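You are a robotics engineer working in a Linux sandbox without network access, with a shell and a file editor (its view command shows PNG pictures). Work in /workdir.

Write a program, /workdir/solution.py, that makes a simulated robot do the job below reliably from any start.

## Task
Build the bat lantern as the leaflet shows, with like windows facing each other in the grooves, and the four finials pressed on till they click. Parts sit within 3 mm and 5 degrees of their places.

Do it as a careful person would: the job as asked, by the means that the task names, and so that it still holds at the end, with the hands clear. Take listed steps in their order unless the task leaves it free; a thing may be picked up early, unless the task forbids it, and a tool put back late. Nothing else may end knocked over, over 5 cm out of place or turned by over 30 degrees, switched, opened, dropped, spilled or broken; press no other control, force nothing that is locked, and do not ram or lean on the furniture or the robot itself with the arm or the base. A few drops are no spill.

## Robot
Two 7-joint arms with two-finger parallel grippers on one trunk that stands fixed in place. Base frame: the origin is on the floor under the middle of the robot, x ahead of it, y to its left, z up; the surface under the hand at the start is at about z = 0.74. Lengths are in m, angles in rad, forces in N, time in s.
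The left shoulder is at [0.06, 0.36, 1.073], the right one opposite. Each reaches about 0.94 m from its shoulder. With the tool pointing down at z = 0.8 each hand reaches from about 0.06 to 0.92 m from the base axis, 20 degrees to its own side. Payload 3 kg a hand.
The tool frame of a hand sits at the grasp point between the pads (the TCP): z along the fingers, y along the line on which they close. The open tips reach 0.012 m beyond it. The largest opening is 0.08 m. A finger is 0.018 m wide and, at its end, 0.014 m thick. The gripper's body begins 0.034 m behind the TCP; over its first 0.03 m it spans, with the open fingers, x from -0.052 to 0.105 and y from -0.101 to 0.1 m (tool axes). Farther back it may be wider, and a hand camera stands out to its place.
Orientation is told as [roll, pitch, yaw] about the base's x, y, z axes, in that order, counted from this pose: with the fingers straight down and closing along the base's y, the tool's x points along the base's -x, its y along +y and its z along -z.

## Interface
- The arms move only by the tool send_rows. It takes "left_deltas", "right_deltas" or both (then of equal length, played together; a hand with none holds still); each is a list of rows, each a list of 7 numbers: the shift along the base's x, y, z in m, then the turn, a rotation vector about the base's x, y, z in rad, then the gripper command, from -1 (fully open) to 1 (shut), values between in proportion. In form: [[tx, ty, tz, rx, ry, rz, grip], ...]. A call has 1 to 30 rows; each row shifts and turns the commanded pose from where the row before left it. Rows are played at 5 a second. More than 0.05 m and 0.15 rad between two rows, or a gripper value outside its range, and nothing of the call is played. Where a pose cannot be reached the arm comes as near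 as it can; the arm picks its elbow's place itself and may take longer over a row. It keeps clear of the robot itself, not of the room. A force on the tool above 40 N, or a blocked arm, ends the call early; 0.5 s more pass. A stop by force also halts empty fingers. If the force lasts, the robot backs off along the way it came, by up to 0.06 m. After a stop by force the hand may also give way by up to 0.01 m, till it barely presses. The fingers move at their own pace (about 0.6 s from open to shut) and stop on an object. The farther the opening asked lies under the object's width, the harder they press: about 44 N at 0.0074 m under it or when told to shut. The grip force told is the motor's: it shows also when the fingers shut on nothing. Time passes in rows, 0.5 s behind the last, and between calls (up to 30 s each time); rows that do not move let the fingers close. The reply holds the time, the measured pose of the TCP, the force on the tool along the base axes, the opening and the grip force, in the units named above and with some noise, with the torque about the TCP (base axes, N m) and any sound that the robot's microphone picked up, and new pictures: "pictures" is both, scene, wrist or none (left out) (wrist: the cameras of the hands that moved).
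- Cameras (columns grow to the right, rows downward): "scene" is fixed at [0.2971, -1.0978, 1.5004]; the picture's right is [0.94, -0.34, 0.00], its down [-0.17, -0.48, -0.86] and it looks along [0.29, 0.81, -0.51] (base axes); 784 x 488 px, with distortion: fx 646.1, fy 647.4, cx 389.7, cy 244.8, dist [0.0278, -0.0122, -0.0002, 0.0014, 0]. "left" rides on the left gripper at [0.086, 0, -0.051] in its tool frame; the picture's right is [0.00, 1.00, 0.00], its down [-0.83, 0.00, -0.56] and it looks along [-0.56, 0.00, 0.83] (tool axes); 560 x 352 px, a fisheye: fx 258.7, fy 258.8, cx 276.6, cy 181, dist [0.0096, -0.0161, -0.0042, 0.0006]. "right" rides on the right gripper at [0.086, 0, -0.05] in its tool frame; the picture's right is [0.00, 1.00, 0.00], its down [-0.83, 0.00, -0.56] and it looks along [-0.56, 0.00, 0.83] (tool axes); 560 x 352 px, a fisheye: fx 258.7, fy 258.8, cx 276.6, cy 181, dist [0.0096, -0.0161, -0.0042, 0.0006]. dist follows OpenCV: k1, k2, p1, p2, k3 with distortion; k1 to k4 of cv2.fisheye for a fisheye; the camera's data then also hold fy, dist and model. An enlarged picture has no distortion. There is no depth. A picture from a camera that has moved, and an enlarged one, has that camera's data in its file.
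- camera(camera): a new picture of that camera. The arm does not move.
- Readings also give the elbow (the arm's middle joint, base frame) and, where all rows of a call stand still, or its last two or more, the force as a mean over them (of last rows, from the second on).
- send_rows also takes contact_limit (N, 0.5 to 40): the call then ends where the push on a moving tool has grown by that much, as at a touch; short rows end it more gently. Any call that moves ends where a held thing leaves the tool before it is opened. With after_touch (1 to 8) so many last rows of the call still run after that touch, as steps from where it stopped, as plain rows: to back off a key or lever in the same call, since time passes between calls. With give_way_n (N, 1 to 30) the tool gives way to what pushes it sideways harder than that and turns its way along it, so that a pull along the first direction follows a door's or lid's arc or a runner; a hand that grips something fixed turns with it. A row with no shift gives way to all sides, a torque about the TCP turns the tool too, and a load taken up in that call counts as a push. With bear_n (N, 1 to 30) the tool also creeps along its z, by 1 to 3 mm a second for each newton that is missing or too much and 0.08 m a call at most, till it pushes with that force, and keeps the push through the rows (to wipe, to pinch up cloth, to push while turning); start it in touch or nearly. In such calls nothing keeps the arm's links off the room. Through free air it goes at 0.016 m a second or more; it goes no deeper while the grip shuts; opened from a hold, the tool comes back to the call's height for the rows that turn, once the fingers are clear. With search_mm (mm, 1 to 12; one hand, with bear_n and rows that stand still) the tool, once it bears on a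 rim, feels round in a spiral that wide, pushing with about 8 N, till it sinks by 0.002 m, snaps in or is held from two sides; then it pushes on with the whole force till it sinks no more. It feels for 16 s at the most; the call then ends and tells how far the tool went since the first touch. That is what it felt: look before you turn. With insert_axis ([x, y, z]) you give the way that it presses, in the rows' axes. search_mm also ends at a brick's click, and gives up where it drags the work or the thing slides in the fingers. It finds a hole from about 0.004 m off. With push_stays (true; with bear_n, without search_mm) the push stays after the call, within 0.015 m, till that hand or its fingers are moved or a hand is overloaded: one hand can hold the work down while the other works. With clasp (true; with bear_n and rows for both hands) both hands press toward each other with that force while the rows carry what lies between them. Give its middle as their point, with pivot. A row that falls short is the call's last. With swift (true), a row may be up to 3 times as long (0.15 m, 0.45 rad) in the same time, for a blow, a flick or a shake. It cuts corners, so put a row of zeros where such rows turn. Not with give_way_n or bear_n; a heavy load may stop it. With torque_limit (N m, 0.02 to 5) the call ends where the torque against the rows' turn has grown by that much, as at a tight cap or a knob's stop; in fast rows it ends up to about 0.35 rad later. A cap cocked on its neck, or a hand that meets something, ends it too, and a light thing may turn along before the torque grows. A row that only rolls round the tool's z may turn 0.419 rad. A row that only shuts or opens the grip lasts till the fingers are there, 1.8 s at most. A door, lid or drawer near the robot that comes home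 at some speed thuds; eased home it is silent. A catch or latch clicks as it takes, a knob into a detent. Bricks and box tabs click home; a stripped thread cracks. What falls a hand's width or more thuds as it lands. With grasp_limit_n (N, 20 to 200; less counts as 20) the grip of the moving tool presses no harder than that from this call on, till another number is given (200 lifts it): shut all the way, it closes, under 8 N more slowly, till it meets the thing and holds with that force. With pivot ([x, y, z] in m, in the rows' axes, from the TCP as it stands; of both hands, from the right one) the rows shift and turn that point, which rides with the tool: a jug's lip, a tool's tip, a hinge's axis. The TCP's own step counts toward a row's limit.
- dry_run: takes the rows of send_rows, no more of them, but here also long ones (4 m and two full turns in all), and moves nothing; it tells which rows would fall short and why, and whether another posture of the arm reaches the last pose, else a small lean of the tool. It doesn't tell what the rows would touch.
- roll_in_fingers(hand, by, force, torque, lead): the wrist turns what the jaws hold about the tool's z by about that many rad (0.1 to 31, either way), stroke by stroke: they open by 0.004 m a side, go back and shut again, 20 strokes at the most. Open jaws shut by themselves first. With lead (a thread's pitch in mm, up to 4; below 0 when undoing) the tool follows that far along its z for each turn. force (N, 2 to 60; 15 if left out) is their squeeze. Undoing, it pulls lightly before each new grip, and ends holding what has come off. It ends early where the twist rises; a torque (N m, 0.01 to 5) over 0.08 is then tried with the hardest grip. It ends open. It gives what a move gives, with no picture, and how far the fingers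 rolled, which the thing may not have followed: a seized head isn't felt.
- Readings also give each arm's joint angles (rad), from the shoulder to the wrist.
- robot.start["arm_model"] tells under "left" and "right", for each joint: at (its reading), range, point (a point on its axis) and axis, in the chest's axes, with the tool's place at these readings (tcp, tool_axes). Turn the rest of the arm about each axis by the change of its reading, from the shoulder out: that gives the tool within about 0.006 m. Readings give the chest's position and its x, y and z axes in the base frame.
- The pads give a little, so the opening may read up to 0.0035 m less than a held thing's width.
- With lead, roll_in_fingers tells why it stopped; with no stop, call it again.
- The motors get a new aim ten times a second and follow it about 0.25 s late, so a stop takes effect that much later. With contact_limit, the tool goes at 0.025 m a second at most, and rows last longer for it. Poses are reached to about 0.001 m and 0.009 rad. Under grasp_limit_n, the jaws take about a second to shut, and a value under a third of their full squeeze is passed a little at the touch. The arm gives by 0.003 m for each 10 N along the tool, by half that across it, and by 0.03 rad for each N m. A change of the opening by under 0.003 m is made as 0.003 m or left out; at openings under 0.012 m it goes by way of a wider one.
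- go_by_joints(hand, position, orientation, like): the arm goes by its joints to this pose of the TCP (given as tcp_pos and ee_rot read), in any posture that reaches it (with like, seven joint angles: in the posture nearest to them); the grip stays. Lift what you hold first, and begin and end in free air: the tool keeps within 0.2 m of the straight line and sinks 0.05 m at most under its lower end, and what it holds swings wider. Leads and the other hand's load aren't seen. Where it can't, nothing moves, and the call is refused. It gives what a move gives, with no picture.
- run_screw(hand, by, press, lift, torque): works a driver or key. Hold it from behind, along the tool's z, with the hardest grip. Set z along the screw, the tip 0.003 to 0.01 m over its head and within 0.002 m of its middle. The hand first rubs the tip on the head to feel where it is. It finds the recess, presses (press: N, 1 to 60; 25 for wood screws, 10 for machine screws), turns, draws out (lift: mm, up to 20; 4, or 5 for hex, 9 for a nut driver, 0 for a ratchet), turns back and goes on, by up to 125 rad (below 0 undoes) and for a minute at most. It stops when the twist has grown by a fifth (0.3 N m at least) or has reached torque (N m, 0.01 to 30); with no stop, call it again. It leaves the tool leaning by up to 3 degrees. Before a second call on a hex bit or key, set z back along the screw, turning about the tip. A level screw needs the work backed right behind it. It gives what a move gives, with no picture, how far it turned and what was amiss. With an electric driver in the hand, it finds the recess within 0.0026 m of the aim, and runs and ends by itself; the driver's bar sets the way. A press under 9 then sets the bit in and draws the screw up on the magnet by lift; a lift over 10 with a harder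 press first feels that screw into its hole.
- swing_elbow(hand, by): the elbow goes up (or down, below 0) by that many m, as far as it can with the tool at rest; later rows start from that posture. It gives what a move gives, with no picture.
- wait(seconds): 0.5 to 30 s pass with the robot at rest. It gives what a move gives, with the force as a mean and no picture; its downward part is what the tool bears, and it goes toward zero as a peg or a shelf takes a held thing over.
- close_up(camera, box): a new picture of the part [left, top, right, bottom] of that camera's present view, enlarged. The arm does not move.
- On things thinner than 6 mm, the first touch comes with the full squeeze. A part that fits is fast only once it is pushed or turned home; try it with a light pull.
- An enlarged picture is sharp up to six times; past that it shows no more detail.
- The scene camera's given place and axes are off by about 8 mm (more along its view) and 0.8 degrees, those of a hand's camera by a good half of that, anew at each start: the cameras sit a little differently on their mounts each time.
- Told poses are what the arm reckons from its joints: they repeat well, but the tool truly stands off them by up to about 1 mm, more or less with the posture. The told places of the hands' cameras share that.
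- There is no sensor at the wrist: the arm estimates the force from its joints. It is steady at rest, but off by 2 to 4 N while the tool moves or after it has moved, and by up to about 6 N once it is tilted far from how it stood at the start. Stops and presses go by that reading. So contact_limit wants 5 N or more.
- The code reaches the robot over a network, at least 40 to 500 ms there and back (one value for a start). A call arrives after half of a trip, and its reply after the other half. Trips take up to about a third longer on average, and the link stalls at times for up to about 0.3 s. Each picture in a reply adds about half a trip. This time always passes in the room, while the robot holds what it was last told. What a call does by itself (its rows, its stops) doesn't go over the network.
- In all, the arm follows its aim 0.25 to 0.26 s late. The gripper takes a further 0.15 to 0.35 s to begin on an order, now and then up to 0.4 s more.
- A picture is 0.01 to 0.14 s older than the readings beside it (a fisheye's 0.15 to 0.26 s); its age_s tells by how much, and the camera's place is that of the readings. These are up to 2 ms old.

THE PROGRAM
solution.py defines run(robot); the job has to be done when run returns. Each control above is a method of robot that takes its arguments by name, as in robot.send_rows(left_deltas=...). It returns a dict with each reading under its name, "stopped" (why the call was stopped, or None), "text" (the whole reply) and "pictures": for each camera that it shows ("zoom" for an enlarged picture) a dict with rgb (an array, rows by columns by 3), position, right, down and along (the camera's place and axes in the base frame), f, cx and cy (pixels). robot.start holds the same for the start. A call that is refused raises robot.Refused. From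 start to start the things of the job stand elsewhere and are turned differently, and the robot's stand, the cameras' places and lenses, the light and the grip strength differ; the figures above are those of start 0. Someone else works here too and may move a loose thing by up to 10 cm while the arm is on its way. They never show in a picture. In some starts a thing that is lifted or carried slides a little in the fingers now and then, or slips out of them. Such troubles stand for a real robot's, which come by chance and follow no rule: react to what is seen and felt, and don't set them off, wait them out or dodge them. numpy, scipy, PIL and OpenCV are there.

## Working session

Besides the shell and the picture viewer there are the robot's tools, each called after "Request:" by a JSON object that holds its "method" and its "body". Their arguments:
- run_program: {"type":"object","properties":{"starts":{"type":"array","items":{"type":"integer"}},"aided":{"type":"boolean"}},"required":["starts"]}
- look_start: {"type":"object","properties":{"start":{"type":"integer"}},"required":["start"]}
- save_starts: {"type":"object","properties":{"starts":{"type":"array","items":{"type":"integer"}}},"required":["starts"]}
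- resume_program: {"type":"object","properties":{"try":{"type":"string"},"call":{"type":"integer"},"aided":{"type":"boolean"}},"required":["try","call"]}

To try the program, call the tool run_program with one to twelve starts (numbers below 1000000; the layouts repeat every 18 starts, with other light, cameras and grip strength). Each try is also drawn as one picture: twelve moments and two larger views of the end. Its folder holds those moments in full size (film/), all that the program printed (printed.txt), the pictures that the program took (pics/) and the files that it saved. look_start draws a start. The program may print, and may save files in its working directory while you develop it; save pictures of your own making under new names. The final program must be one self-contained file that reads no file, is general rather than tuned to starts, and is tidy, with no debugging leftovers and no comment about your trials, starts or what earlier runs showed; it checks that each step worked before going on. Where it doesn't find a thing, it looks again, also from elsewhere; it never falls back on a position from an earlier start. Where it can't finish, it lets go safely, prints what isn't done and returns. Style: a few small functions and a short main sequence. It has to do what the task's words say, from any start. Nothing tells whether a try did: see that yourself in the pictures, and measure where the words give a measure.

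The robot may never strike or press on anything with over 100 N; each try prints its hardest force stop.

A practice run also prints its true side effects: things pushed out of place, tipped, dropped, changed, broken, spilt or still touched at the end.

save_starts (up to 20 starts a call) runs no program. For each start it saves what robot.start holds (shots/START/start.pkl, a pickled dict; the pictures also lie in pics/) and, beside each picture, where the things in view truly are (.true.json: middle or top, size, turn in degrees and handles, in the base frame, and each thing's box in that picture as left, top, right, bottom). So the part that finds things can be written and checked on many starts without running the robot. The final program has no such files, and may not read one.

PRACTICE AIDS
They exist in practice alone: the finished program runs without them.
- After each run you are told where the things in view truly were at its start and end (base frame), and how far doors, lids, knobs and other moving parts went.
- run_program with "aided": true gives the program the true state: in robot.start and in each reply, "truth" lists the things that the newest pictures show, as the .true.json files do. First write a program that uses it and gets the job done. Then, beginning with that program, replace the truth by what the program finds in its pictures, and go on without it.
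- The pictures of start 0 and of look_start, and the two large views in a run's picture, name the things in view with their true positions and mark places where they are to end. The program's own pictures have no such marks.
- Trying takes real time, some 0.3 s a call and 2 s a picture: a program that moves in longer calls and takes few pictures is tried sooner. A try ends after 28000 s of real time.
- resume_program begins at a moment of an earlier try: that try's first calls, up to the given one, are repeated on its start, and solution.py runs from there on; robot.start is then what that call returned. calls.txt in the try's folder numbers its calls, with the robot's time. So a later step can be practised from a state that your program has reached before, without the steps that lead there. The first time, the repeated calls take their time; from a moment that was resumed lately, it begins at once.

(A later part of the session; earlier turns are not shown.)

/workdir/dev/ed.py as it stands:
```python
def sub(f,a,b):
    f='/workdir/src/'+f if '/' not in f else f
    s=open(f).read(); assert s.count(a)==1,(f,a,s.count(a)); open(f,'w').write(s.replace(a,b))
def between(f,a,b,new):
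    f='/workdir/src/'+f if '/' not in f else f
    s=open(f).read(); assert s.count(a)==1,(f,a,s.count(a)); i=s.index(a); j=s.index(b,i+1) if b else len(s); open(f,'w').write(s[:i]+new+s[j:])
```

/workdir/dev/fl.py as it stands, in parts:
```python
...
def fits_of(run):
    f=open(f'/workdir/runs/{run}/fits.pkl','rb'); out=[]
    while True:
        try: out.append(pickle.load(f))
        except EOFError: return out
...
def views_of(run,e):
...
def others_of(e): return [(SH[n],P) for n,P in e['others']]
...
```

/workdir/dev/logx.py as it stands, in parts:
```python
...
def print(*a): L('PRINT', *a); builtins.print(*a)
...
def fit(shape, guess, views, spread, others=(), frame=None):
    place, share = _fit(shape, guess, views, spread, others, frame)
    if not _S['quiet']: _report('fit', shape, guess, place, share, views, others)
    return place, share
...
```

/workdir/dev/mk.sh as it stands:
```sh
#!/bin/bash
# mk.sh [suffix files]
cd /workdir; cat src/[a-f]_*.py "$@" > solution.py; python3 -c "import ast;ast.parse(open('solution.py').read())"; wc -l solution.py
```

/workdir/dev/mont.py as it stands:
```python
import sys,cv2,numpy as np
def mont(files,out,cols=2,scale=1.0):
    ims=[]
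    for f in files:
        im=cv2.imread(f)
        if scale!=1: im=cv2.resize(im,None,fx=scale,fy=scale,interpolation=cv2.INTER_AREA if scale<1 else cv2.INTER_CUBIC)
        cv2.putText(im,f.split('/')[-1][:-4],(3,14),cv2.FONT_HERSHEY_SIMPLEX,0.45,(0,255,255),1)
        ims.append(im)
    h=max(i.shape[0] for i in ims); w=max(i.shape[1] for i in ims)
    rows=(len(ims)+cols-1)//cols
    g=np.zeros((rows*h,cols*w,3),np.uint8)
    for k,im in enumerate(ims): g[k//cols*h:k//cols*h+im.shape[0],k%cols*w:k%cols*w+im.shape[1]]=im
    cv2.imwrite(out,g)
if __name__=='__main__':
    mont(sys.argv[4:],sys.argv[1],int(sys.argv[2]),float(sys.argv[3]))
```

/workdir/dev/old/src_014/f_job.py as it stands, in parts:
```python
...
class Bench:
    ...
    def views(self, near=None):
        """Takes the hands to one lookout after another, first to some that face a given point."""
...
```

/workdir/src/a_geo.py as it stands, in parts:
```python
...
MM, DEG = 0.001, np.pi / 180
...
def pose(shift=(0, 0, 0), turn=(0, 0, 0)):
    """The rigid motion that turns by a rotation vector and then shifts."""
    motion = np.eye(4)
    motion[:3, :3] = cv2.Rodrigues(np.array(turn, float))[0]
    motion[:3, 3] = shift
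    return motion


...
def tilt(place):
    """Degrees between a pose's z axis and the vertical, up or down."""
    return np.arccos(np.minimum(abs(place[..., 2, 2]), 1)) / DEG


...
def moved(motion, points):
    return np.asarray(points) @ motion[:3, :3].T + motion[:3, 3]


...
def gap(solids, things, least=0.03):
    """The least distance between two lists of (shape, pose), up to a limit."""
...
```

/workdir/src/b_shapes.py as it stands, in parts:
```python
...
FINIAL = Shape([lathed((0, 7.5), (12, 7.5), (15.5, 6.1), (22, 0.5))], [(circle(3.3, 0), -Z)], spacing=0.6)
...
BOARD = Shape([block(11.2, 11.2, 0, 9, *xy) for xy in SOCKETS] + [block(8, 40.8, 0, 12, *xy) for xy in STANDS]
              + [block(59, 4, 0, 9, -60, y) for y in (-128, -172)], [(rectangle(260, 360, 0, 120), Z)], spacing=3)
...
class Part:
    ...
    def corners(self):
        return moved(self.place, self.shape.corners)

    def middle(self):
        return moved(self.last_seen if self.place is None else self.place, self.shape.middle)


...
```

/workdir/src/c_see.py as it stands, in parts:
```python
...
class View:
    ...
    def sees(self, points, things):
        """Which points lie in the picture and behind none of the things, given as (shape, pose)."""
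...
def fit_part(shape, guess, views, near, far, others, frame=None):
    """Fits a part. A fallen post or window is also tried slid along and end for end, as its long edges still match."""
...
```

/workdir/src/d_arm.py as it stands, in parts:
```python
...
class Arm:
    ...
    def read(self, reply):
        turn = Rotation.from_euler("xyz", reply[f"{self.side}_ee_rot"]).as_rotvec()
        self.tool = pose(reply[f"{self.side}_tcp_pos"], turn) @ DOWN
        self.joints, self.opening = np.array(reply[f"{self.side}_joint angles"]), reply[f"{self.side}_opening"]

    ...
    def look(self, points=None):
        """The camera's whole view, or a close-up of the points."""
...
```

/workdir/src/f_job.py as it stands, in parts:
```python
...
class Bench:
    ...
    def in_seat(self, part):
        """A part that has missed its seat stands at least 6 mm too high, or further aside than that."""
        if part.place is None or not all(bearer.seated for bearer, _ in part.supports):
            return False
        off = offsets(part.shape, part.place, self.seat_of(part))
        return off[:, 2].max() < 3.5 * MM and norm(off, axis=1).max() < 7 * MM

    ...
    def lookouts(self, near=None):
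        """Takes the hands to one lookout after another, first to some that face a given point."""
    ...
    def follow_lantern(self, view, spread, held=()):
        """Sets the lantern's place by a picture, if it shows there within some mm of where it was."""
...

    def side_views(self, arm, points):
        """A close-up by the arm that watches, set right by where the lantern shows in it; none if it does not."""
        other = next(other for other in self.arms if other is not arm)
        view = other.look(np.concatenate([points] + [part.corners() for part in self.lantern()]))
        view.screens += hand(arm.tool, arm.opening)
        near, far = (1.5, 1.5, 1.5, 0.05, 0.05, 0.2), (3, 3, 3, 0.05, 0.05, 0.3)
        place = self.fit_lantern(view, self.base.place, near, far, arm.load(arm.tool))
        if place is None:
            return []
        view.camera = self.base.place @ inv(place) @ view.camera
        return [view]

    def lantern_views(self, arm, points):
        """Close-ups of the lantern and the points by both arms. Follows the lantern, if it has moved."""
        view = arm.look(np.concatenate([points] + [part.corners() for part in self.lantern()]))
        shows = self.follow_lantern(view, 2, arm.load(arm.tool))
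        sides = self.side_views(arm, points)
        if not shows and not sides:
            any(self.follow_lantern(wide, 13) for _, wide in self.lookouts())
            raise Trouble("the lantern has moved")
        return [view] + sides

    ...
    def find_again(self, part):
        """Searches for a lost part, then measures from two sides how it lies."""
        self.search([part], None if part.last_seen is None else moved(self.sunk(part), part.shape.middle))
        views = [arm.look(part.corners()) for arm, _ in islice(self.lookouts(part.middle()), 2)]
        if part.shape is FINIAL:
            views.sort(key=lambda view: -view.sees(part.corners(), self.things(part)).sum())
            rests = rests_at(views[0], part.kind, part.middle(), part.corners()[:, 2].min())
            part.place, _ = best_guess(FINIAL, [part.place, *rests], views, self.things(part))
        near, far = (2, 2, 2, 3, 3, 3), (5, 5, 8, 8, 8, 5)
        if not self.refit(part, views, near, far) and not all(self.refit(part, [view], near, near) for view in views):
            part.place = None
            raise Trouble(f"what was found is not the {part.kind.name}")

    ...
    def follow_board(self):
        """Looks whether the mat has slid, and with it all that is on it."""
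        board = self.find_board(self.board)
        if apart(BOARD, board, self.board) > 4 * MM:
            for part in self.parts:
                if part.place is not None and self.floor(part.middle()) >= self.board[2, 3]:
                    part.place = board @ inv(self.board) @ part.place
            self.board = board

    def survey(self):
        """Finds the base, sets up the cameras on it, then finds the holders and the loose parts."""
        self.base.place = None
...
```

```bash
cd /workdir && cat src/c_see.py
```

```text
# ---------------------------------------------------------------- seeing

class View:
    """A picture with the place of its camera, and what is known to block the sight in it."""

    def __init__(self, picture, mount=np.eye(4), screens=()):
        self.lens, self.screens = picture, list(screens)
        axes = np.column_stack([picture[axis] for axis in ("right", "down", "along")])
        self.told = pose(picture["position"], Rotation.from_matrix(axes).as_rotvec())
        self.camera = self.told @ mount
        self.light = cv2.GaussianBlur((np.asarray(picture["rgb"], np.float32) / 255) ** 2.2, (0, 0), 0.8) + 0.001
        self.size = np.array(self.light.shape[1::-1])
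        self.cache = {}

    def pixels(self, points, camera=None):
        return lens_pixels(self.lens, moved(inv(self.camera if camera is None else camera), points))

    def sees(self, points, things):
        """Which points lie in the picture and behind none of the things, given as (shape, pose)."""
        pixels, eye = self.pixels(points), self.camera[:3, 3]
        seen = ((pixels > 4) & (pixels < self.size - 5)).all(1)
        rays = unit(points - eye)
        seen &= rays @ self.camera[:3, 2] > 0.5
        for shape, place in self.screens + list(things):
            middle = moved(place, shape.middle) - eye
            near = seen & (norm(np.cross(rays, middle), axis=1) < shape.radius)
            if near.any():
                seen[near] = ~shape.hides(moved(inv(place), points[near]), moved(inv(place), eye))
        return seen

    def edge_maps(self, blur):
        """For eight directions across an edge, how surely there is such an edge at each pixel."""
        if blur not in self.cache:
            smooth = cv2.GaussianBlur(16 * self.light ** 0.25, (0, 0), blur / 2)
            slope_x, slope_y = (cv2.Sobel(smooth, -1, *order, scale=(1 + blur) / 12) for order in ((1, 0), (0, 1)))
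            xx, xy, yy = (np.einsum("ijk,ijk->ij", *pair) for pair in
                          ((slope_x, slope_x), (slope_x, slope_y), (slope_y, slope_y)))
            maps = []
            for angle in np.arange(8) * np.pi / 8:
                across = xx * np.cos(angle) ** 2 + xy * np.sin(2 * angle) + yy * np.sin(angle) ** 2
                sureness = (across / (xx + yy + 0.05)) ** 4
                maps.append(cv2.GaussianBlur(sureness.astype(np.float32), (0, 0), blur / 2))
            self.cache[blur] = np.array(maps)
        return self.cache[blur]


def lens_pixels(lens, points):
    """Where points, given in a camera's own axes, fall in its picture."""
    flat = points[..., :2] / np.maximum(points[..., 2:], 1e-4)
    if lens.get("model") == "fisheye":
        angle = np.arctan(norm(flat, axis=-1, keepdims=True))
        flat = unit(flat) * angle * np.polyval([*lens["dist"][::-1], 1], angle ** 2)
    elif "dist" in lens:
        flat = flat * np.polyval([lens["dist"][1], lens["dist"][0], 1], (flat ** 2).sum(-1, keepdims=True))
    return flat * (lens["f"], lens.get("fy", lens["f"])) + (lens["cx"], lens["cy"])


def sample(image, pixels):
    return cv2.remap(image, np.asarray(pixels, np.float32), None, cv2.INTER_LINEAR, borderMode=cv2.BORDER_REPLICATE)


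def outline(view, shape, place, others, frame):
    """The shape's visible edge points: pixels, directions across, and pixel motion per step of the frame."""
    facing = np.einsum("ijk,ik->ij", shape.normals, unit(moved(inv(place), view.camera[:3, 3]) - shape.points))
    chosen = np.flatnonzero((facing.min(1) * facing.max(1) < 0) | shape.drawn & (facing.max(1) > 0.12))
    hiders = [(shape, place), *others] if len(shape.bodies) > 1 else others
    chosen = chosen[view.sees(moved(place, shape.points[chosen]), hiders)]
    points = moved(place, shape.points[chosen])
    pixels = view.pixels(points)
    slopes = np.stack([view.pixels(points + 1e-5 * axis) - pixels for axis in (X, Y, Z)], axis=2) / 1e-5
    along = np.einsum("ijk,ik->ij", slopes, shape.tangents[chosen] @ place[:3, :3].T)
    turning = np.cross((points - frame[:3, 3])[:, None], slopes)
    motion = np.concatenate([slopes @ frame[:3, :3], turning @ frame[:3, :3]], axis=2)
    return pixels, unit(along[:, ::-1] * (1, -1)), motion, chosen


def edge_offsets(view, pixels, across, reach):
    """How far across each edge point the picture's edge lies, and how distinct it is (0 to 1)."""
    steps = np.arange(-reach - 1, reach + 1.01, 0.5)
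    line = pixels[:, None] + steps[:, None] * across[:, None]
    along = across[:, None, ::-1] * (1, -1)
    profile = sum(sample(view.light, line + side * along) for side in (-1, 0, 1)) / 3
    slope = norm((profile[:, 2:] - profile[:, :-2]) / profile.mean(1, keepdims=True) ** 0.7, axis=2)
    before, peak, after = slope[:, :-2], slope[:, 1:-1], slope[:, 2:]
    merit = peak * ((peak >= before) & (peak > after)) * np.exp(-(steps[2:-2] / reach) ** 2)
    best = (np.arange(len(pixels)), merit.argmax(1))
    fine = 0.25 * (after - before)[best] / np.maximum((2 * peak - before - after)[best], 1e-6)
    return steps[2:-2][best[1]] + fine.clip(-0.5, 0.5), merit[best] ** 2 / (merit[best] ** 2 + 0.025 ** 2)


def nudged(place, frame, step):
    return frame @ pose(step[:3], step[3:]) @ inv(frame) @ place


def rough_fit(shape, guess, views, spread, others, frame):
    """A random search, narrowed round by round, for the step that lays most edges on the pictures' edges."""
    step, cloud = np.zeros(6), RANDOM.normal(size=(1500, 6)) * spread
    for blur in (5, 5, 3, 3, 1.5):
        matches = [np.zeros((1, len(cloud)))]
        for view in views:
            pixels, across, motion, _ = outline(view, shape, nudged(guess, frame, step), others, frame)
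            few = RANDOM.permutation(len(pixels))[:300]
            spots = (pixels[few, :, None] + motion[few] @ cloud.T).round().astype(int)
            direction = np.round(np.arctan2(across[few, 1], across[few, 0]) / np.pi * 8).astype(int) % 8
            matches.append(view.edge_maps(blur)[direction[:, None], spots[:, 1].clip(0, view.size[1] - 1),
                                                spots[:, 0].clip(0, view.size[0] - 1)])
        scores = np.concatenate(matches).mean(0) - 0.008 * (((step + cloud) / spread) ** 2).sum(1)
        leaders = cloud[np.argsort(-scores)[:30]]
        step, leaders = step + leaders[0], leaders - leaders[0]
        cloud = np.r_[leaders, np.repeat(leaders, 20, 0) + RANDOM.normal(size=(600, 6)) * spread * blur / 20]
    return step


def fit(shape, guess, views, spread, others=(), frame=None):
    """The pose near the guess that matches the pictures best, and the share of its edges that show in them.

    The spread tells how far off the guess may be, in mm and degrees along the axes of the frame.
    """
    frame = pose(guess[:3, 3]) if frame is None else frame
    spread = np.array(spread) * np.repeat([MM, DEG], 3)
    step, shares = rough_fit(shape, guess, views, spread, others, frame), [0]
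    for reach in (5, 4, 3, 3, 2, 2, 2):
        normal, pull, shares = np.diag(spread ** -2), -step / spread ** 2, []
        for view in views:
            pixels, across, motion, _ = outline(view, shape, nudged(guess, frame, step), others, frame)
            if len(pixels) > 10:
                offsets, sureness = edge_offsets(view, pixels, across, reach)
                slopes = np.einsum("ij,ijk->ik", across, motion)
                weights = sureness * (1 - (offsets / reach) ** 2).clip(0) ** 2 * min(4, 150 / len(pixels))
                normal, pull = normal + slopes.T * weights @ slopes, pull + slopes.T * weights @ offsets
                shares += list(sureness * (abs(offsets) < 1.2))
        step = step + np.linalg.solve(normal, pull)
    place = nudged(guess, frame, step)
    return place, np.mean(shares or [0]) * (lowest([(shape, place)]) > TABLE_MIDDLE[2] - 0.012)


def best_fit(fits):
    return max(fits, key=lambda found: found[1])


def fit_near_or_far(shape, guess, views, near, far, others, frame=None):
    """Fits with a small spread, and with a large one where that matches clearly better."""
    fits = [fit(shape, guess, views, near, others, frame)]
    fits += [fit(shape, guess, views, far, others, frame) for _ in range(2) if fits[0][1] < 0.85]
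    best = best_fit(fits)
    return best if best[1] > fits[0][1] + 0.06 else fits[0]


def fit_part(shape, guess, views, near, far, others, frame=None):
    """Fits a part. A fallen post or window is also tried slid along and end for end, as its long edges still match."""
    place, share = fit_near_or_far(shape, guess, views, near, far, others, frame)
    if shape not in (POST, *WINDOWS) or tilt(place) < 30:
        return place, share
    ends = [place, place @ at(0, 0, 110 if shape is POST else 90) @ spin(X, 180)]
    lengthwise = (0.6, 0.6, 10, 0.6, 0.6, 1)
    return best_fit(fit(shape, end, views, lengthwise, others, end @ pose(shape.middle)) for end in ends * 3)


def tints(view, points):
    """The colours at points, as logarithms of red over green, green over blue, and green."""
    red, green, blue = np.moveaxis(np.log(sample(view.light, view.pixels(points))), -1, 0)
    return np.stack([red - green, green - blue, green], -1)


def table_field(view, things, height):
    """A grid of points over the table, and which of them the camera sees well."""
    field = np.stack(np.meshgrid(np.arange(0.3, 1.05, 0.002), np.arange(-0.6, 0.65, 0.002), [height]), -1)[:, :, 0]
    rays = unit(field - view.camera[:3, 3])
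    seen = view.sees(field.reshape(-1, 3), things).reshape(field.shape[:2])
    return field, seen & (rays[..., 2] < -0.55) & (rays @ view.camera[:3, 2] > 0.65)


def mat_tint(view, height):
    """The mat's colour in this camera: it is the least red of the large areas."""
    field, seen = table_field(view, [], height)
    colours = tints(view, field)[seen]
    low, high = np.percentile(colours[:, 0], [4, 16])
    return np.median(colours[(colours[:, 0] > low) & (colours[:, 0] < high)], axis=0)


def coloured(view, kind, points, mat):
    """Which points show a kind's colour rather than that of the mat, the wood or another kind."""
    mat_and_wood = [(0, 0, 0), (0, 0, -1), (0.49, 0.51, 0.3), (0.49, 0.51, -0.7)]
    palette = [kind.tint] + mat_and_wood + [other.tint for other in KINDS.values()]
    colours = tints(view, points) - mat
    return np.argmin([norm((colours - tint) * (1, 1, 0.3), axis=-1) for tint in palette], axis=0) == 0


def colour_spots(view, kind, things, height, mat):
    """Points of a level plane where the picture shows a kind's colour and none of the known things."""
    field, seen = table_field(view, things, height)
    mask = (seen & coloured(view, kind, field, mat)).astype(np.uint8)
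    for operation in (cv2.MORPH_OPEN, cv2.MORPH_CLOSE):
        mask = cv2.morphologyEx(mask, operation, np.ones((3, 3)))
    count, labels = cv2.connectedComponents(mask)
    spots = [field[labels == label] for label in range(1, count)]
    face = np.prod(np.sort(2 * kind.shape.half)[1:]) / 0.002 ** 2
    return [spot.mean(0) for spot in sorted(spots, key=len, reverse=True) if 0.1 * face < len(spot) < 6 * face]


def rests_at(view, kind, spot, floor, tumbled=False):
    """Poses in which a part could stand or lie at a spot of a picture; for one that has tumbled, lean there."""
    eye, shape = view.camera[:3, 3], kind.shape
    leaning = [spin(X, lean) @ spin(Z, roll) for lean in range(20, 180, 25) for roll in range(0, 360 // kind.turns, 45)]
    for rest in leaning if tumbled else kind.rests:
        for yaw in range(0, 360 if tilt(rest) > 1 else 360 // kind.turns, 30):
            guess = spin(Z, yaw) @ rest @ pose(-shape.middle)
            height = floor - lowest([(shape, guess)])
            yield pose(eye + (spot - eye) * (height - eye[2]) / (spot[2] - eye[2])) @ guess


def best_guess(shape, guesses, views, things):
    """The best fit from any of several rough guesses, and how well it matches. The first view counts most."""
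    def about(place):
        return pose(moved(place, shape.middle))

    def refined(guess):
        place, share = fit_part(shape, guess, views, (2, 2, 1.5, 4, 4, 3), (7, 7, 10, 10, 10, 5), things, about(guess))
        return place, (share + fit(shape, place, views[:1], (1, 1, 1, 0.1, 0.1, 0.1), things)[1]) / 2

    def merit(found):
        """A finial looks much alike at several slants, but it stays aslant only where it leans on something."""
        place, share = found
        unsteady = shape is FINIAL and gap([(shape, place)], things) > 3 * MM
        return share * (1 - unsteady * min(tilt(place), 90 - tilt(place)) / 100)

    fits = [fit(shape, guess, views[:1], (6, 6, 1.5, 5, 5, 10), things, about(guess)) for guess in guesses]
    return max((refined(place) for place, _ in sorted(fits, key=merit)[-3:]), key=merit)


def grounded(shape, place, view, floor):
    """A pose that all but rests on the floor, set level if it is a lying finial's and slid along the line of sight."""
    if shape is FINIAL and tilt(place) > 80:
        place = nudged(place, pose(moved(place, shape.middle)), np.r_[0, 0, 0, np.cross(Z, place[:3, 2]) * place[2, 2]])
    rise, ray = floor - lowest([(shape, place)]), place[:3, 3] - view.camera[:3, 3]
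    return pose(ray * rise / ray[2]) @ place if -5 * MM < -rise < 3 * MM else place
```

```bash
cd /workdir && python3 dev/mont.py /tmp/m.png 2 0.7 runs/039_start31/f158.jpg runs/039_start31/f159.jpg; ls dev; cat dev/resume.py
```

```text
M0.pkl
c1.py
drop.py
e1.py
e2.py
e3.py
e4.py
e5.py
e6.py
e7.py
e8.py
ed.py
fa.sh
fe.py
fe2.py
fe3.py
fl.py
lib0.py
logx.py
miss.py
mk.sh
mont.py
old
p1.py
p2.py
p3.py
resume.py
sl.sh
sl2.sh
st.py
sw.py
t1.py
t10.py
t11.py
t2.py
t3.py
t4.py
t5.py
t6.py
t7.py
t8.py
t9.py
vis.py
wall.py
# resume.py run:call ... -> writes solution.py that goes on from whichever of those states matches robot.start
import sys,pickle,base64,subprocess
sts=[]
for a in sys.argv[1:]:
    if ':' not in a: continue
    run,call=a.split(':'); f=open(f'/workdir/runs/{run}/states.pkl','rb')
    while True:
        st=pickle.load(f)
        if st['call']==int(call): break
    sts.append(st)
open('/tmp/res.py','w').write(f'''
import base64
_STS = pickle.loads(base64.b64decode({base64.b64encode(pickle.dumps(sts))!r}))
def _init(self, robot):
    s = robot.start
    if 'left_joint angles' in s: _ST = min(_STS, key=lambda t: sum(norm(a['joints'] - s[a['side'] + '_joint angles']) for a in t['arms']))
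    else:
        at_ = np.array(next(iter(s['pictures'].values()))['position']); _ST = min(_STS, key=lambda t: min(norm((a['tool'] @ a['eye'])[:3, 3] - at_) for a in t['arms']))
    _S['calls'] = _ST['call']
    self.robot, self.arms, self.parts = robot, [], lantern_parts()
    for d in _ST['arms']:
        a = Arm.__new__(Arm); vars(a).update(d, robot=robot, part=None); a.lens['rgb'] = np.zeros(a.lens['rgb'], np.uint8); self.arms.append(a)
    for q, d in zip(self.parts, _ST['parts']): vars(q).update(d)
    self.base, self.board, self.working = self.parts[0], _ST['board'], [self.arms[i] for i in _ST['working']]
Bench.__init__ = _init
''')
subprocess.run(['/workdir/dev/mk.sh','dev/logx.py','/tmp/res.py']+[a for a in sys.argv[1:] if ':' not in a])
```

View /tmp/m.png

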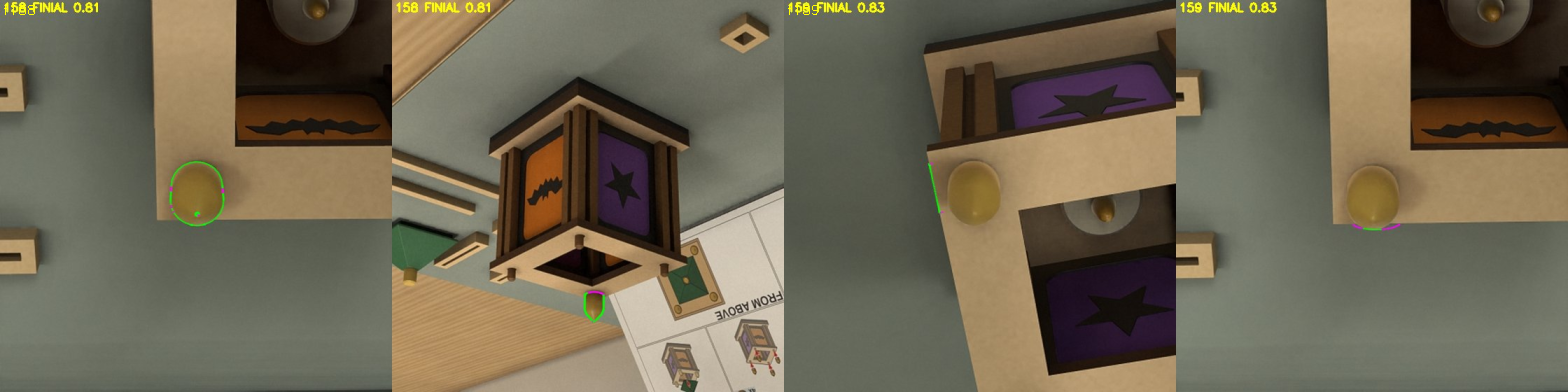

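```bash
cd /workdir && wc -l dev/f*.py dev/t*.py | tail -20; cat dev/fl.py; echo ------; cat dev/fe3.py; ls runs/*/fits.pkl | wc -l
```

```text
   28 dev/fe.py
   31 dev/fe2.py
   20 dev/fe3.py
   26 dev/fl.py
   20 dev/t1.py
   22 dev/t10.py
   13 dev/t11.py
   20 dev/t2.py
    3 dev/t3.py
   53 dev/t4.py
   28 dev/t5.py
   23 dev/t6.py
   27 dev/t7.py
   13 dev/t8.py
   14 dev/t9.py
  341 total
exec(open('/workdir/dev/vis.py').read())
SH={k:v for k,v in globals().items() if isinstance(v,Shape)}
def fits_of(run):
    f=open(f'/workdir/runs/{run}/fits.pkl','rb'); out=[]
    while True:
        try: out.append(pickle.load(f))
        except EOFError: return out
_idx={}
def views_of(run,e):
    if run not in _idx:
        _idx[run]=[]
        for j in glob.glob(f'/workdir/runs/{run}/pics/*.json'):
            if 'true' in j: continue
            d=json.load(open(j)); d=d.get('camera',d)
            if 'position' in d: _idx[run].append((np.r_[np.array(d['position'])*1e4,d['cx'],d['cy']],j[:-5]+'.png'))
    out=[]
    for v in e['views']:
        k=np.r_[np.array(v['key'][0])*1e4,v['key'][1:]]; d,p=min((norm(a-k),p) for a,p in _idx[run])
        if d>2: return None
        w=View(loadpic(p)); w.camera=v['camera']; w.screens=[(SH[n],P) for n,P in v['screens']]; out.append(w)
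    return out
def others_of(e): return [(SH[n],P) for n,P in e['others']]
TN=dict(CANDLE='pillar candle', POST='grooved post', BAT='bat window', STAR='star window', FRAME='top frame', FINIAL='finial', ROOF='lantern roof',BASE='lantern base')
def truth(e):
    c=moved(e['place'],SH[e['shape']].middle); ts=[t for t in e['truth'] if t['name']==TN[e['shape']]]
    return min(ts,key=lambda t:norm(t['centre']-c)) if ts else None
------
# replay of find_again's two-view step for finials
exec(open('/workdir/dev/fl.py').read())
import os
from multiprocessing import Pool
def job(c):
    run,e=c; views=views_of(run,e)
    if views is None: return
    th=others_of(e); g=e['guess']; mid=moved(g,FINIAL.middle)
    views.sort(key=lambda v:-v.sees(moved(g,FINIAL.corners),th).sum())
    fl=lowest([(FINIAL,g)])
    p,s=best_guess(FINIAL,[g,*rests_at(views[0],KINDS['finial'],mid,fl)],views,th)
    p2,s2=fit_part(FINIAL,p,views,e['near'],e['far'],th)
    return '%s %d old tilt %.0f sh %.2f | new tilt %.0f sh %.2f refit %.2f d %.1f z %.0f'%(run,e['n'],tilt(e['place']),e['share'],tilt(p2),s,s2,norm(moved(p2,FINIAL.middle)-moved(e['place'],FINIAL.middle))/MM,mid[2]/MM)
C=[]
for d in sorted(glob.glob('/workdir/runs/02[0158]_*')):
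    run=os.path.basename(d)
    try: es=[e for e in fits_of(run) if e['shape']=='FINIAL' and e['who'] in('refit','fit_part') and tuple(e['near'])==(2,2,2,3,3,3) and len(e['views'])==2]
    except FileNotFoundError: continue
    C+=[(run,e) for e in es[:3]]
for r in Pool(2).map(job,C): print(r)
133
```

```bash
cd /workdir && cat > dev/fe4.py <<'E'
exec(open('/workdir/dev/fl.py').read())
import os
from multiprocessing import Pool
def bg(shape, guesses, views, things, K):
    def about(place): return pose(moved(place, shape.middle))
    def refined(guess):
        place, share = fit_part(shape, guess, views, (2, 2, 1.5, 4, 4, 3), (7, 7, 10, 10, 10, 5), things, about(guess))
        return place, (share + fit(shape, place, views[:1], (1, 1, 1, 0.1, 0.1, 0.1), things)[1]) / 2
    def merit(found,k):
        place, share = found
        unsteady = shape is FINIAL and gap([(shape, place)], things) > 3 * MM
        shows = views[0].sees(moved(place, shape.corners), things).mean()
        return share * (1 - unsteady * min(tilt(place), 90 - tilt(place)) / 100) * min(1, k + shows)
    fits = [fit(shape, guess, views[:1], (6, 6, 1.5, 5, 5, 10), things, about(guess)) for guess in guesses]
    memo={}
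    def ref(i):
        if i not in memo: memo[i]=refined(fits[i][0])
        return memo[i]
    return [max((ref(i) for i in sorted(range(len(fits)), key=lambda i:merit(fits[i],k))[-3:]), key=lambda f:merit(f,k)) for k in K]
def job(c):
    run,e=c; views=views_of(run,e)
    if views is None: return
    th=others_of(e); out=[]
    ts=[t for t in e['truth'] if t['name']=='finial']
    for p,s in bg(FINIAL,e['guesses'],views,th,(1,0.5,0.2)):
        c=moved(p,FINIAL.middle); t=min(ts,key=lambda t:norm(t['centre']-c))
        out.append((round(norm(t['centre']-c)/MM,1),round(abs(t['tilt']-tilt(p))),round(s,2),round(views[0].sees(moved(p,FINIAL.corners),th).mean(),2)))
    return run,e['n'],len(e['guesses']),out
C=[]
for d in sorted(glob.glob('/workdir/runs/0*_*')):
    run=os.path.basename(d)
    try: es=[e for e in fits_of(run) if e['shape']=='FINIAL' and e['who']=='rest' and 'guesses' in e and len(e['guesses']) in (13,14) and any(t['name']=='finial' for t in e['truth'])]
    except FileNotFoundError: continue
    keep=[]
    for e in es:
        g=moved(e['guesses'][-1],FINIAL.middle); th=others_of(e)
        if gap([(FINIAL,e['place'])],[t for t in th if t[0] is not BOARD])<0.02: keep.append(e)
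    C+=[(run,e) for e in keep[:12]]
print(len(C))
R=[r for r in Pool(2).map(job,C) if r]
pickle.dump(R,open('/tmp/R.pkl','wb'))
for r in R:
    if len({o[:2] for o in r[3]})>1: print(r)
for k in range(3): print(k,sum(r[3][k][0]<4 and r[3][k][1]<20 for r in R),sum(r[3][k][0]>8 and r[3][k][2]>0.65 for r in R),len(R))
E
time OMP_NUM_THREADS=1 timeout 550 python3 dev/fe4.py
```

```text
185
('015_start10', 25, 13, [(np.float64(3.4), 1, np.float64(0.8), np.float64(0.62)), (np.float64(3.4), 1, np.float64(0.8), np.float64(0.62)), (np.float64(3.8), 0, np.float64(0.8), np.float64(0.62))])
('018_start41', 51, 13, [(np.float64(94.8), 39, np.float64(0.91), np.float64(0.08)), (np.float64(106.8), 1, np.float64(0.46), np.float64(0.72)), (np.float64(106.8), 1, np.float64(0.46), np.float64(0.72))])
('018_start47', 51, 13, [(np.float64(7.2), 0, np.float64(0.7), np.float64(0.32)), (np.float64(1.5), 11, np.float64(0.6), np.float64(0.53)), (np.float64(1.5), 11, np.float64(0.6), np.float64(0.53))])
('020_start56', 595, 13, [(np.float64(8.8), 88, np.float64(0.82), np.float64(0.27)), (np.float64(2.7), 3, np.float64(0.78), np.float64(0.41)), (np.float64(5.9), 89, np.float64(0.63), np.float64(0.84))])
('020_start56', 610, 13, [(np.float64(9.0), 87, np.float64(0.83), np.float64(0.26)), (np.float64(3.3), 5, np.float64(0.8), np.float64(0.44)), (np.float64(3.3), 5, np.float64(0.8), np.float64(0.44))])
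('020_start56', 625, 13, [(np.float64(8.9), 88, np.float64(0.79), np.float64(0.25)), (np.float64(5.0), 86, np.float64(0.69), np.float64(0.51)), (np.float64(6.2), 89, np.float64(0.56), np.float64(0.84))])
('020_start56', 655, 13, [(np.float64(9.0), 87, np.float64(0.81), np.float64(0.27)), (np.float64(3.6), 5, np.float64(0.75), np.float64(0.43)), (np.float64(6.1), 87, np.float64(0.54), np.float64(0.81))])
('020_start59', 46, 13, [(np.float64(2.7), 17, np.float64(0.72), np.float64(0.77)), (np.float64(2.7), 17, np.float64(0.72), np.float64(0.77)), (np.float64(4.0), 72, np.float64(0.72), np.float64(0.83))])
('020_start64', 48, 13, [(np.float64(3.1), 0, np.float64(0.74), np.float64(0.63)), (np.float64(3.1), 0, np.float64(0.74), np.float64(0.63)), (np.float64(6.5), 1, np.float64(0.63), np.float64(0.88))])
('038_start26', 157, 14, [(np.float64(21.3), 30, np.float64(0.94), np.float64(0.05)), (np.float64(4.0), 4, np.float64(0.88), np.float64(0.91)), (np.float64(4.0), 4, np.float64(0.88), np.float64(0.91))])
('038_start26', 278, 13, [(np.float64(6.1), 10, np.float64(0.97), np.float64(0.42)), (np.float64(5.0), 44, np.float64(0.78), np.float64(0.68)), (np.float64(5.0), 44, np.float64(0.78), np.float64(0.68))])
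('038_start29', 53, 13, [(np.float64(12.5), 0, np.float64(0.81), np.float64(0.4)), (np.float64(1.9), 1, np.float64(0.8), np.float64(0.71)), (np.float64(1.9), 1, np.float64(0.8), np.float64(0.71))])
('038_start29', 188, 13, [(np.float64(2.0), 2, np.float64(0.6), np.float64(0.45)), (np.float64(16.8), 14, np.float64(0.59), np.float64(0.94)), (np.float64(16.8), 14, np.float64(0.59), np.float64(0.94))])
('038_start29', 192, 13, [(np.float64(3.7), 4, np.float64(0.73), np.float64(0.47)), (np.float64(3.7), 4, np.float64(0.73), np.float64(0.47)), (np.float64(6.9), 8, np.float64(0.64), np.float64(0.84))])
('038_start29', 202, 13, [(np.float64(7.0), 1, np.float64(0.64), np.float64(0.4)), (np.float64(15.2), 0, np.float64(0.59), np.float64(0.88)), (np.float64(15.2), 0, np.float64(0.59), np.float64(0.88))])
('038_start29', 212, 13, [(np.float64(5.9), 17, np.float64(0.51), np.float64(0.66)), (np.float64(5.9), 17, np.float64(0.51), np.float64(0.66)), (np.float64(6.1), 4, np.float64(0.57), np.float64(0.63))])
('038_start30', 151, 13, [(np.float64(6.3), 10, np.float64(0.66), np.float64(0.51)), (np.float64(6.3), 10, np.float64(0.66), np.float64(0.51)), (np.float64(2.3), 3, np.float64(0.63), np.float64(0.73))])
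('038_start30', 187, 14, [(np.float64(1.4), 27, np.float64(0.89), np.float64(0.77)), (np.float64(1.4), 27, np.float64(0.89), np.float64(0.77)), (np.float64(1.4), 29, np.float64(0.89), np.float64(0.77))])
('038_start30', 197, 13, [(np.float64(21.6), 8, np.float64(0.98), np.float64(0.18)), (np.float64(1.6), 3, np.float64(0.81), np.float64(0.8)), (np.float64(1.6), 3, np.float64(0.81), np.float64(0.8))])
('038_start30', 241, 14, [(np.float64(102.9), 86, np.float64(0.73), np.float64(0.13)), (np.float64(103.3), 88, np.float64(0.72), np.float64(0.24)), (np.float64(104.2), 86, np.float64(0.5), np.float64(0.86))])
('038_start31', 203, 13, [(np.float64(126.3), 5, np.float64(0.78), np.float64(0.4)), (np.float64(126.3), 5, np.float64(0.78), np.float64(0.4)), (np.float64(126.6), 5, np.float64(0.77), np.float64(0.4))])
('038_start31', 204, 14, [(np.float64(119.4), 1, np.float64(0.73), np.float64(0.47)), (np.float64(119.4), 1, np.float64(0.73), np.float64(0.47)), (np.float64(119.9), 2, np.float64(0.55), np.float64(1.0))])
('038_start33', 155, 14, [(np.float64(125.4), 17, np.float64(0.75), np.float64(0.28)), (np.float64(125.4), 17, np.float64(0.75), np.float64(0.28)), (np.float64(126.7), 3, np.float64(0.55), np.float64(0.99))])
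('038_start33', 160, 13, [(np.float64(126.9), 0, np.float64(0.7), np.float64(0.4)), (np.float64(126.9), 0, np.float64(0.7), np.float64(0.4)), (np.float64(134.3), 19, np.float64(0.77), np.float64(0.52))])
('038_start33', 232, 13, [(np.float64(173.3), 79, np.float64(0.65), np.float64(0.37)), (np.float64(171.9), 0, np.float64(0.57), np.float64(0.4)), (np.float64(172.5), 1, np.float64(0.49), np.float64(0.55))])
('038_start33', 264, 13, [(np.float64(173.8), 0, np.float64(0.56), np.float64(0.4)), (np.float64(173.8), 0, np.float64(0.56), np.float64(0.4)), (np.float64(167.6), 4, np.float64(0.52), np.float64(0.55))])
('038_start33', 280, 13, [(np.float64(171.8), 11, np.float64(0.6), np.float64(0.34)), (np.float64(169.2), 3, np.float64(0.54), np.float64(0.55)), (np.float64(169.2), 3, np.float64(0.54), np.float64(0.55))])
('038_start35', 168, 13, [(np.float64(2.8), 2, np.float64(0.8), np.float64(0.23)), (np.float64(1.8), 9, np.float64(0.63), np.float64(0.48)), (np.float64(5.8), 1, np.float64(0.48), np.float64(0.75))])
('038_start38', 299, 13, [(np.float64(1.7), 2, np.float64(0.79), np.float64(0.81)), (np.float64(1.7), 2, np.float64(0.79), np.float64(0.81)), (np.float64(1.8), 1, np.float64(0.8), np.float64(0.8))])
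('039_start31', 185, 13, [(np.float64(133.8), 4, np.float64(0.79), np.float64(0.33)), (np.float64(133.8), 4, np.float64(0.79), np.float64(0.33)), (np.float64(138.9), 3, np.float64(0.62), np.float64(0.65))])
('039_start32', 202, 14, [(np.float64(1.2), 2, np.float64(0.83), np.float64(0.78)), (np.float64(1.2), 2, np.float64(0.83), np.float64(0.78)), (np.float64(1.3), 2, np.float64(0.81), np.float64(0.8))])
0 126 28 185
1 131 20 185
2 126 16 185
real	2m52.958s
user	4m53.391s
sys	0m6.883s
```

```bash
cd /workdir && python3 - <<'E'
exec(open('dev/ed.py').read())
between('c_see.py','    def merit(found):','    fits = [fit(shape, guess, views[:1], (6, 6','''    def merit(found):
        """A mostly hidden pose matches by chance. A finial stays aslant only where it leans on something."""
        place, share = found
        in_sight = views[0].sees(moved(place, shape.corners), things).mean()
        unsteady = shape is FINIAL and gap([(shape, place)], things) > 3 * MM
        return share * min(1, 0.5 + in_sight) * (1 - unsteady * min(tilt(place), 90 - tilt(place)) / 100)

''')
sub('f_job.py','''        views = [arm.look(part.corners()) for arm, _ in islice(self.lookouts(part.middle()), 2)]
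''','''        if part.shape is FINIAL and self.in_seat(part):
            return
        views = [arm.look(part.corners()) for arm, _ in islice(self.lookouts(part.middle()), 2)]
''')
sub('f_job.py','''        """Looks whether the mat has slid, and with it all that is on it."""''','''        """Looks whether the mat has slid, and with it all that is on it, or the lantern on the mat."""''')
sub('f_job.py','''            self.board = board

''','''            self.board = board
        self.find_lantern()

''')
sub('f_job.py','''            any(self.follow_lantern(wide, 13) for _, wide in self.lookouts())
''','''            self.find_lantern()
''')
sub('f_job.py','''    def side_views(self, arm, points):''','''    def find_lantern(self):
        any(self.follow_lantern(view, 13) for _, view in self.lookouts())

    def side_views(self, arm, points):''')
E
awk 'length>120' src/*.py; grep -v SHORT runs/039_start32/log.txt | grep -B6 -A3 "has moved" | cut -c1-200 | head -50
```

```text
 392.2    nof#94 POST sh 0.93 (0.95/451 0.91/690) moved [0.12, -0.61, 0.02] [-0.04, -0.01, -0.09] at [604.0, 31.2, 752.6] rpy[-0.0, -0.0, 0.0] TRUTH d[-0.0, -0.8, -0.4] yaw -90.0 tilt 0
 392.2   -> advance SEATED
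 392.2 advance =========== bat window #6 try 1 call 201
 392.2   -> plan_for bat window w3 right 89/0>90/0 seat cost 2.4 goal [684.0, -8.0, 762.0]
 406.3    nof#95 LANTERN sh 0.95 (0.95/3278) moved [0.5, -0.23, 0.15] [0.01, 0.01, 0.13] at [644.4, -8.6, 746.4] rpy[-0.0, 0.2, 0.3] TRUTH d[-0.6, -0.6, 0.4] yaw -90.0 tilt 0
 406.3    nof#96 BAT sh 0.79 (0.75/315 0.82/491) moved [3.1, -4.73, -1.42] [-1.21, -1.94, 0.59] at [686.4, -162.6, 744.7] rpy[-1.9, 1.2, 90.5] TRUTH d[1.9, -3.7, -1.4] yaw -90.0 tilt 1
 406.3 PRINT the bat window has moved
 412.6 advance =========== bat window #6 try 2 call 208
 412.6   -> plan_for bat window w3 right -89/-2>90/0 seat cost 2.7 goal [684.0, -8.0, 762.0]
 422.9    nof#97 LANTERN sh 0.95 (0.95/3276) moved [0.42, 0.27, 0.66] [0.01, 0.01, 0.14] at [644.3, -8.1, 746.9] rpy[-0.0, 0.2, 0.4] TRUTH d[-0.7, -0.1, 0.9] yaw -90.0 tilt 0
 422.9    nof#98 BAT sh 0.87 (0.95/252 0.83/498) moved [-2.87, 4.95, -1.01] [0.83, 0.63, -0.47] at [683.5, -158.7, 745.9] rpy[-1.3, 0.4, 90.0] TRUTH d[-0.5, -0.4, -0.1] yaw -90.0 tilt 1
 422.9 PRINT the bat window has moved
 428.8 advance =========== bat window #6 try 3 call 214
 428.8   -> plan_for bat window w3 right 90/-14>90/-14 seat cost 3.6 goal [684.0, -8.0, 762.0]
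 439.3       play r {} err [-1.09, 1.36, -1.68] [0.26, 0.12, 0.19] z 882.1 F [0.1, -0.4, 0.1] w 0.0127 
```

```bash
cd /workdir && python3 dev/resume.py 039_start31:347
```

```text
1680 solution.py
```

Request:
{"method": "resume_program", "body": {"try": "039_start31", "call": 347, "aided": true}}

```text
start 31: the program ran to its end; ended at 1012 s after 155 calls; force stops 0; side effects: none; picture: runs/040_start31/film.png
truly, at the start (base frame, m): lantern base middle [0.708, -0.058, 0.754], turned -90.0 degrees; pillar candle middle [0.822, -0.047, 0.775], turned 131.0 degrees; grooved post middle [0.697, 0.177, 0.804], turned -90.0 degrees; bat window middle [0.748, -0.208, 0.791], turned -90.0 degrees; grooved post middle [0.698, 0.107, 0.804], turned -90.0 degrees; bat window middle [0.819, -0.207, 0.791], turned -90.0 degrees; grooved post middle [0.772, 0.177, 0.804], turned -90.0 degrees; star window middle [0.749, -0.318, 0.791], turned -90.0 degrees; grooved post middle [0.773, 0.107, 0.804], turned -90.0 degrees; star window middle [0.819, -0.317, 0.791], turned -90.0 degrees; top frame middle [0.649, -0.208, 0.758], turned -90.0 degrees; lantern roof middle [0.702, -0.33, 0.771], turned 92.0 degrees; finial middle [0.6, 0.224, 0.753], turned 52.0 degrees; finial middle [0.809, 0.013, 0.753], turned 29.0 degrees; finial middle [0.727, 0.282, 0.753], turned 51.0 degrees; finial middle [0.823, 0.217, 0.753], turned -37.0 degrees
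truly, at the end (base frame, m): lantern base middle [0.707, -0.061, 0.754], turned -90.0 degrees; pillar candle middle [0.707, -0.061, 0.785], turned 141.0 degrees; grooved post middle [0.667, -0.101, 0.811], turned -89.0 degrees; bat window middle [0.747, -0.061, 0.807], turned -90.0 degrees; grooved post middle [0.747, -0.1, 0.811], turned -90.0 degrees; bat window middle [0.667, -0.061, 0.807], turned -90.0 degrees; grooved post middle [0.667, -0.021, 0.811], turned -89.0 degrees; star window middle [0.707, -0.021, 0.807], turned -180.0 degrees; grooved post middle [0.747, -0.021, 0.811], turned -90.0 degrees; star window middle [0.707, -0.101, 0.807], turned -180.0 degrees; top frame middle [0.707, -0.06, 0.857], turned -90.0 degrees; lantern roof middle [0.707, -0.06, 0.879], turned 90.0 degrees; finial middle [0.667, -0.021, 0.871], turned 106.0 degrees; finial middle [0.747, -0.1, 0.871], turned 80.0 degrees; finial middle [0.667, -0.101, 0.871], turned 138.0 degrees; finial middle [0.747, -0.021, 0.871], turned -10.0 degrees
The lantern is built.
```

```bash
cd /workdir && dev/mk.sh && cp -r src dev/old/src_041 && cp solution.py dev/old/final_041.py && awk 'length>120' solution.py; python3 -m pyflakes solution.py 2>/dev/null; head -30 solution.py
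```

```text
1536 solution.py
"""Builds the bat lantern: candle, posts, windows, top frame, finials, roof.

Every part is found by fitting its shape to the edges in the hand cameras' pictures. Grasps are
planned against what was found, and each part is aimed by sight, felt home and then looked at.
Poses are 4 x 4 matrices in the base frame; shapes are written in mm.
"""
from collections import namedtuple
from contextlib import suppress
from copy import copy
from functools import cache
from itertools import chain, islice, product, takewhile

import cv2
import numpy as np
from numpy.linalg import inv, norm
from scipy.optimize import least_squares
from scipy.spatial import ConvexHull, KDTree
from scipy.spatial.transform import Rotation

MM, DEG = 0.001, np.pi / 180
X, Y, Z = np.eye(3)
RANDOM = np.random.default_rng(1)
TABLE_MIDDLE = np.array([0.66, 0, 0.746])


# ---------------------------------------------------------------- geometry

def pose(shift=(0, 0, 0), turn=(0, 0, 0)):
    """The rigid motion that turns by a rotation vector and then shifts."""
    motion = np.eye(4)
```

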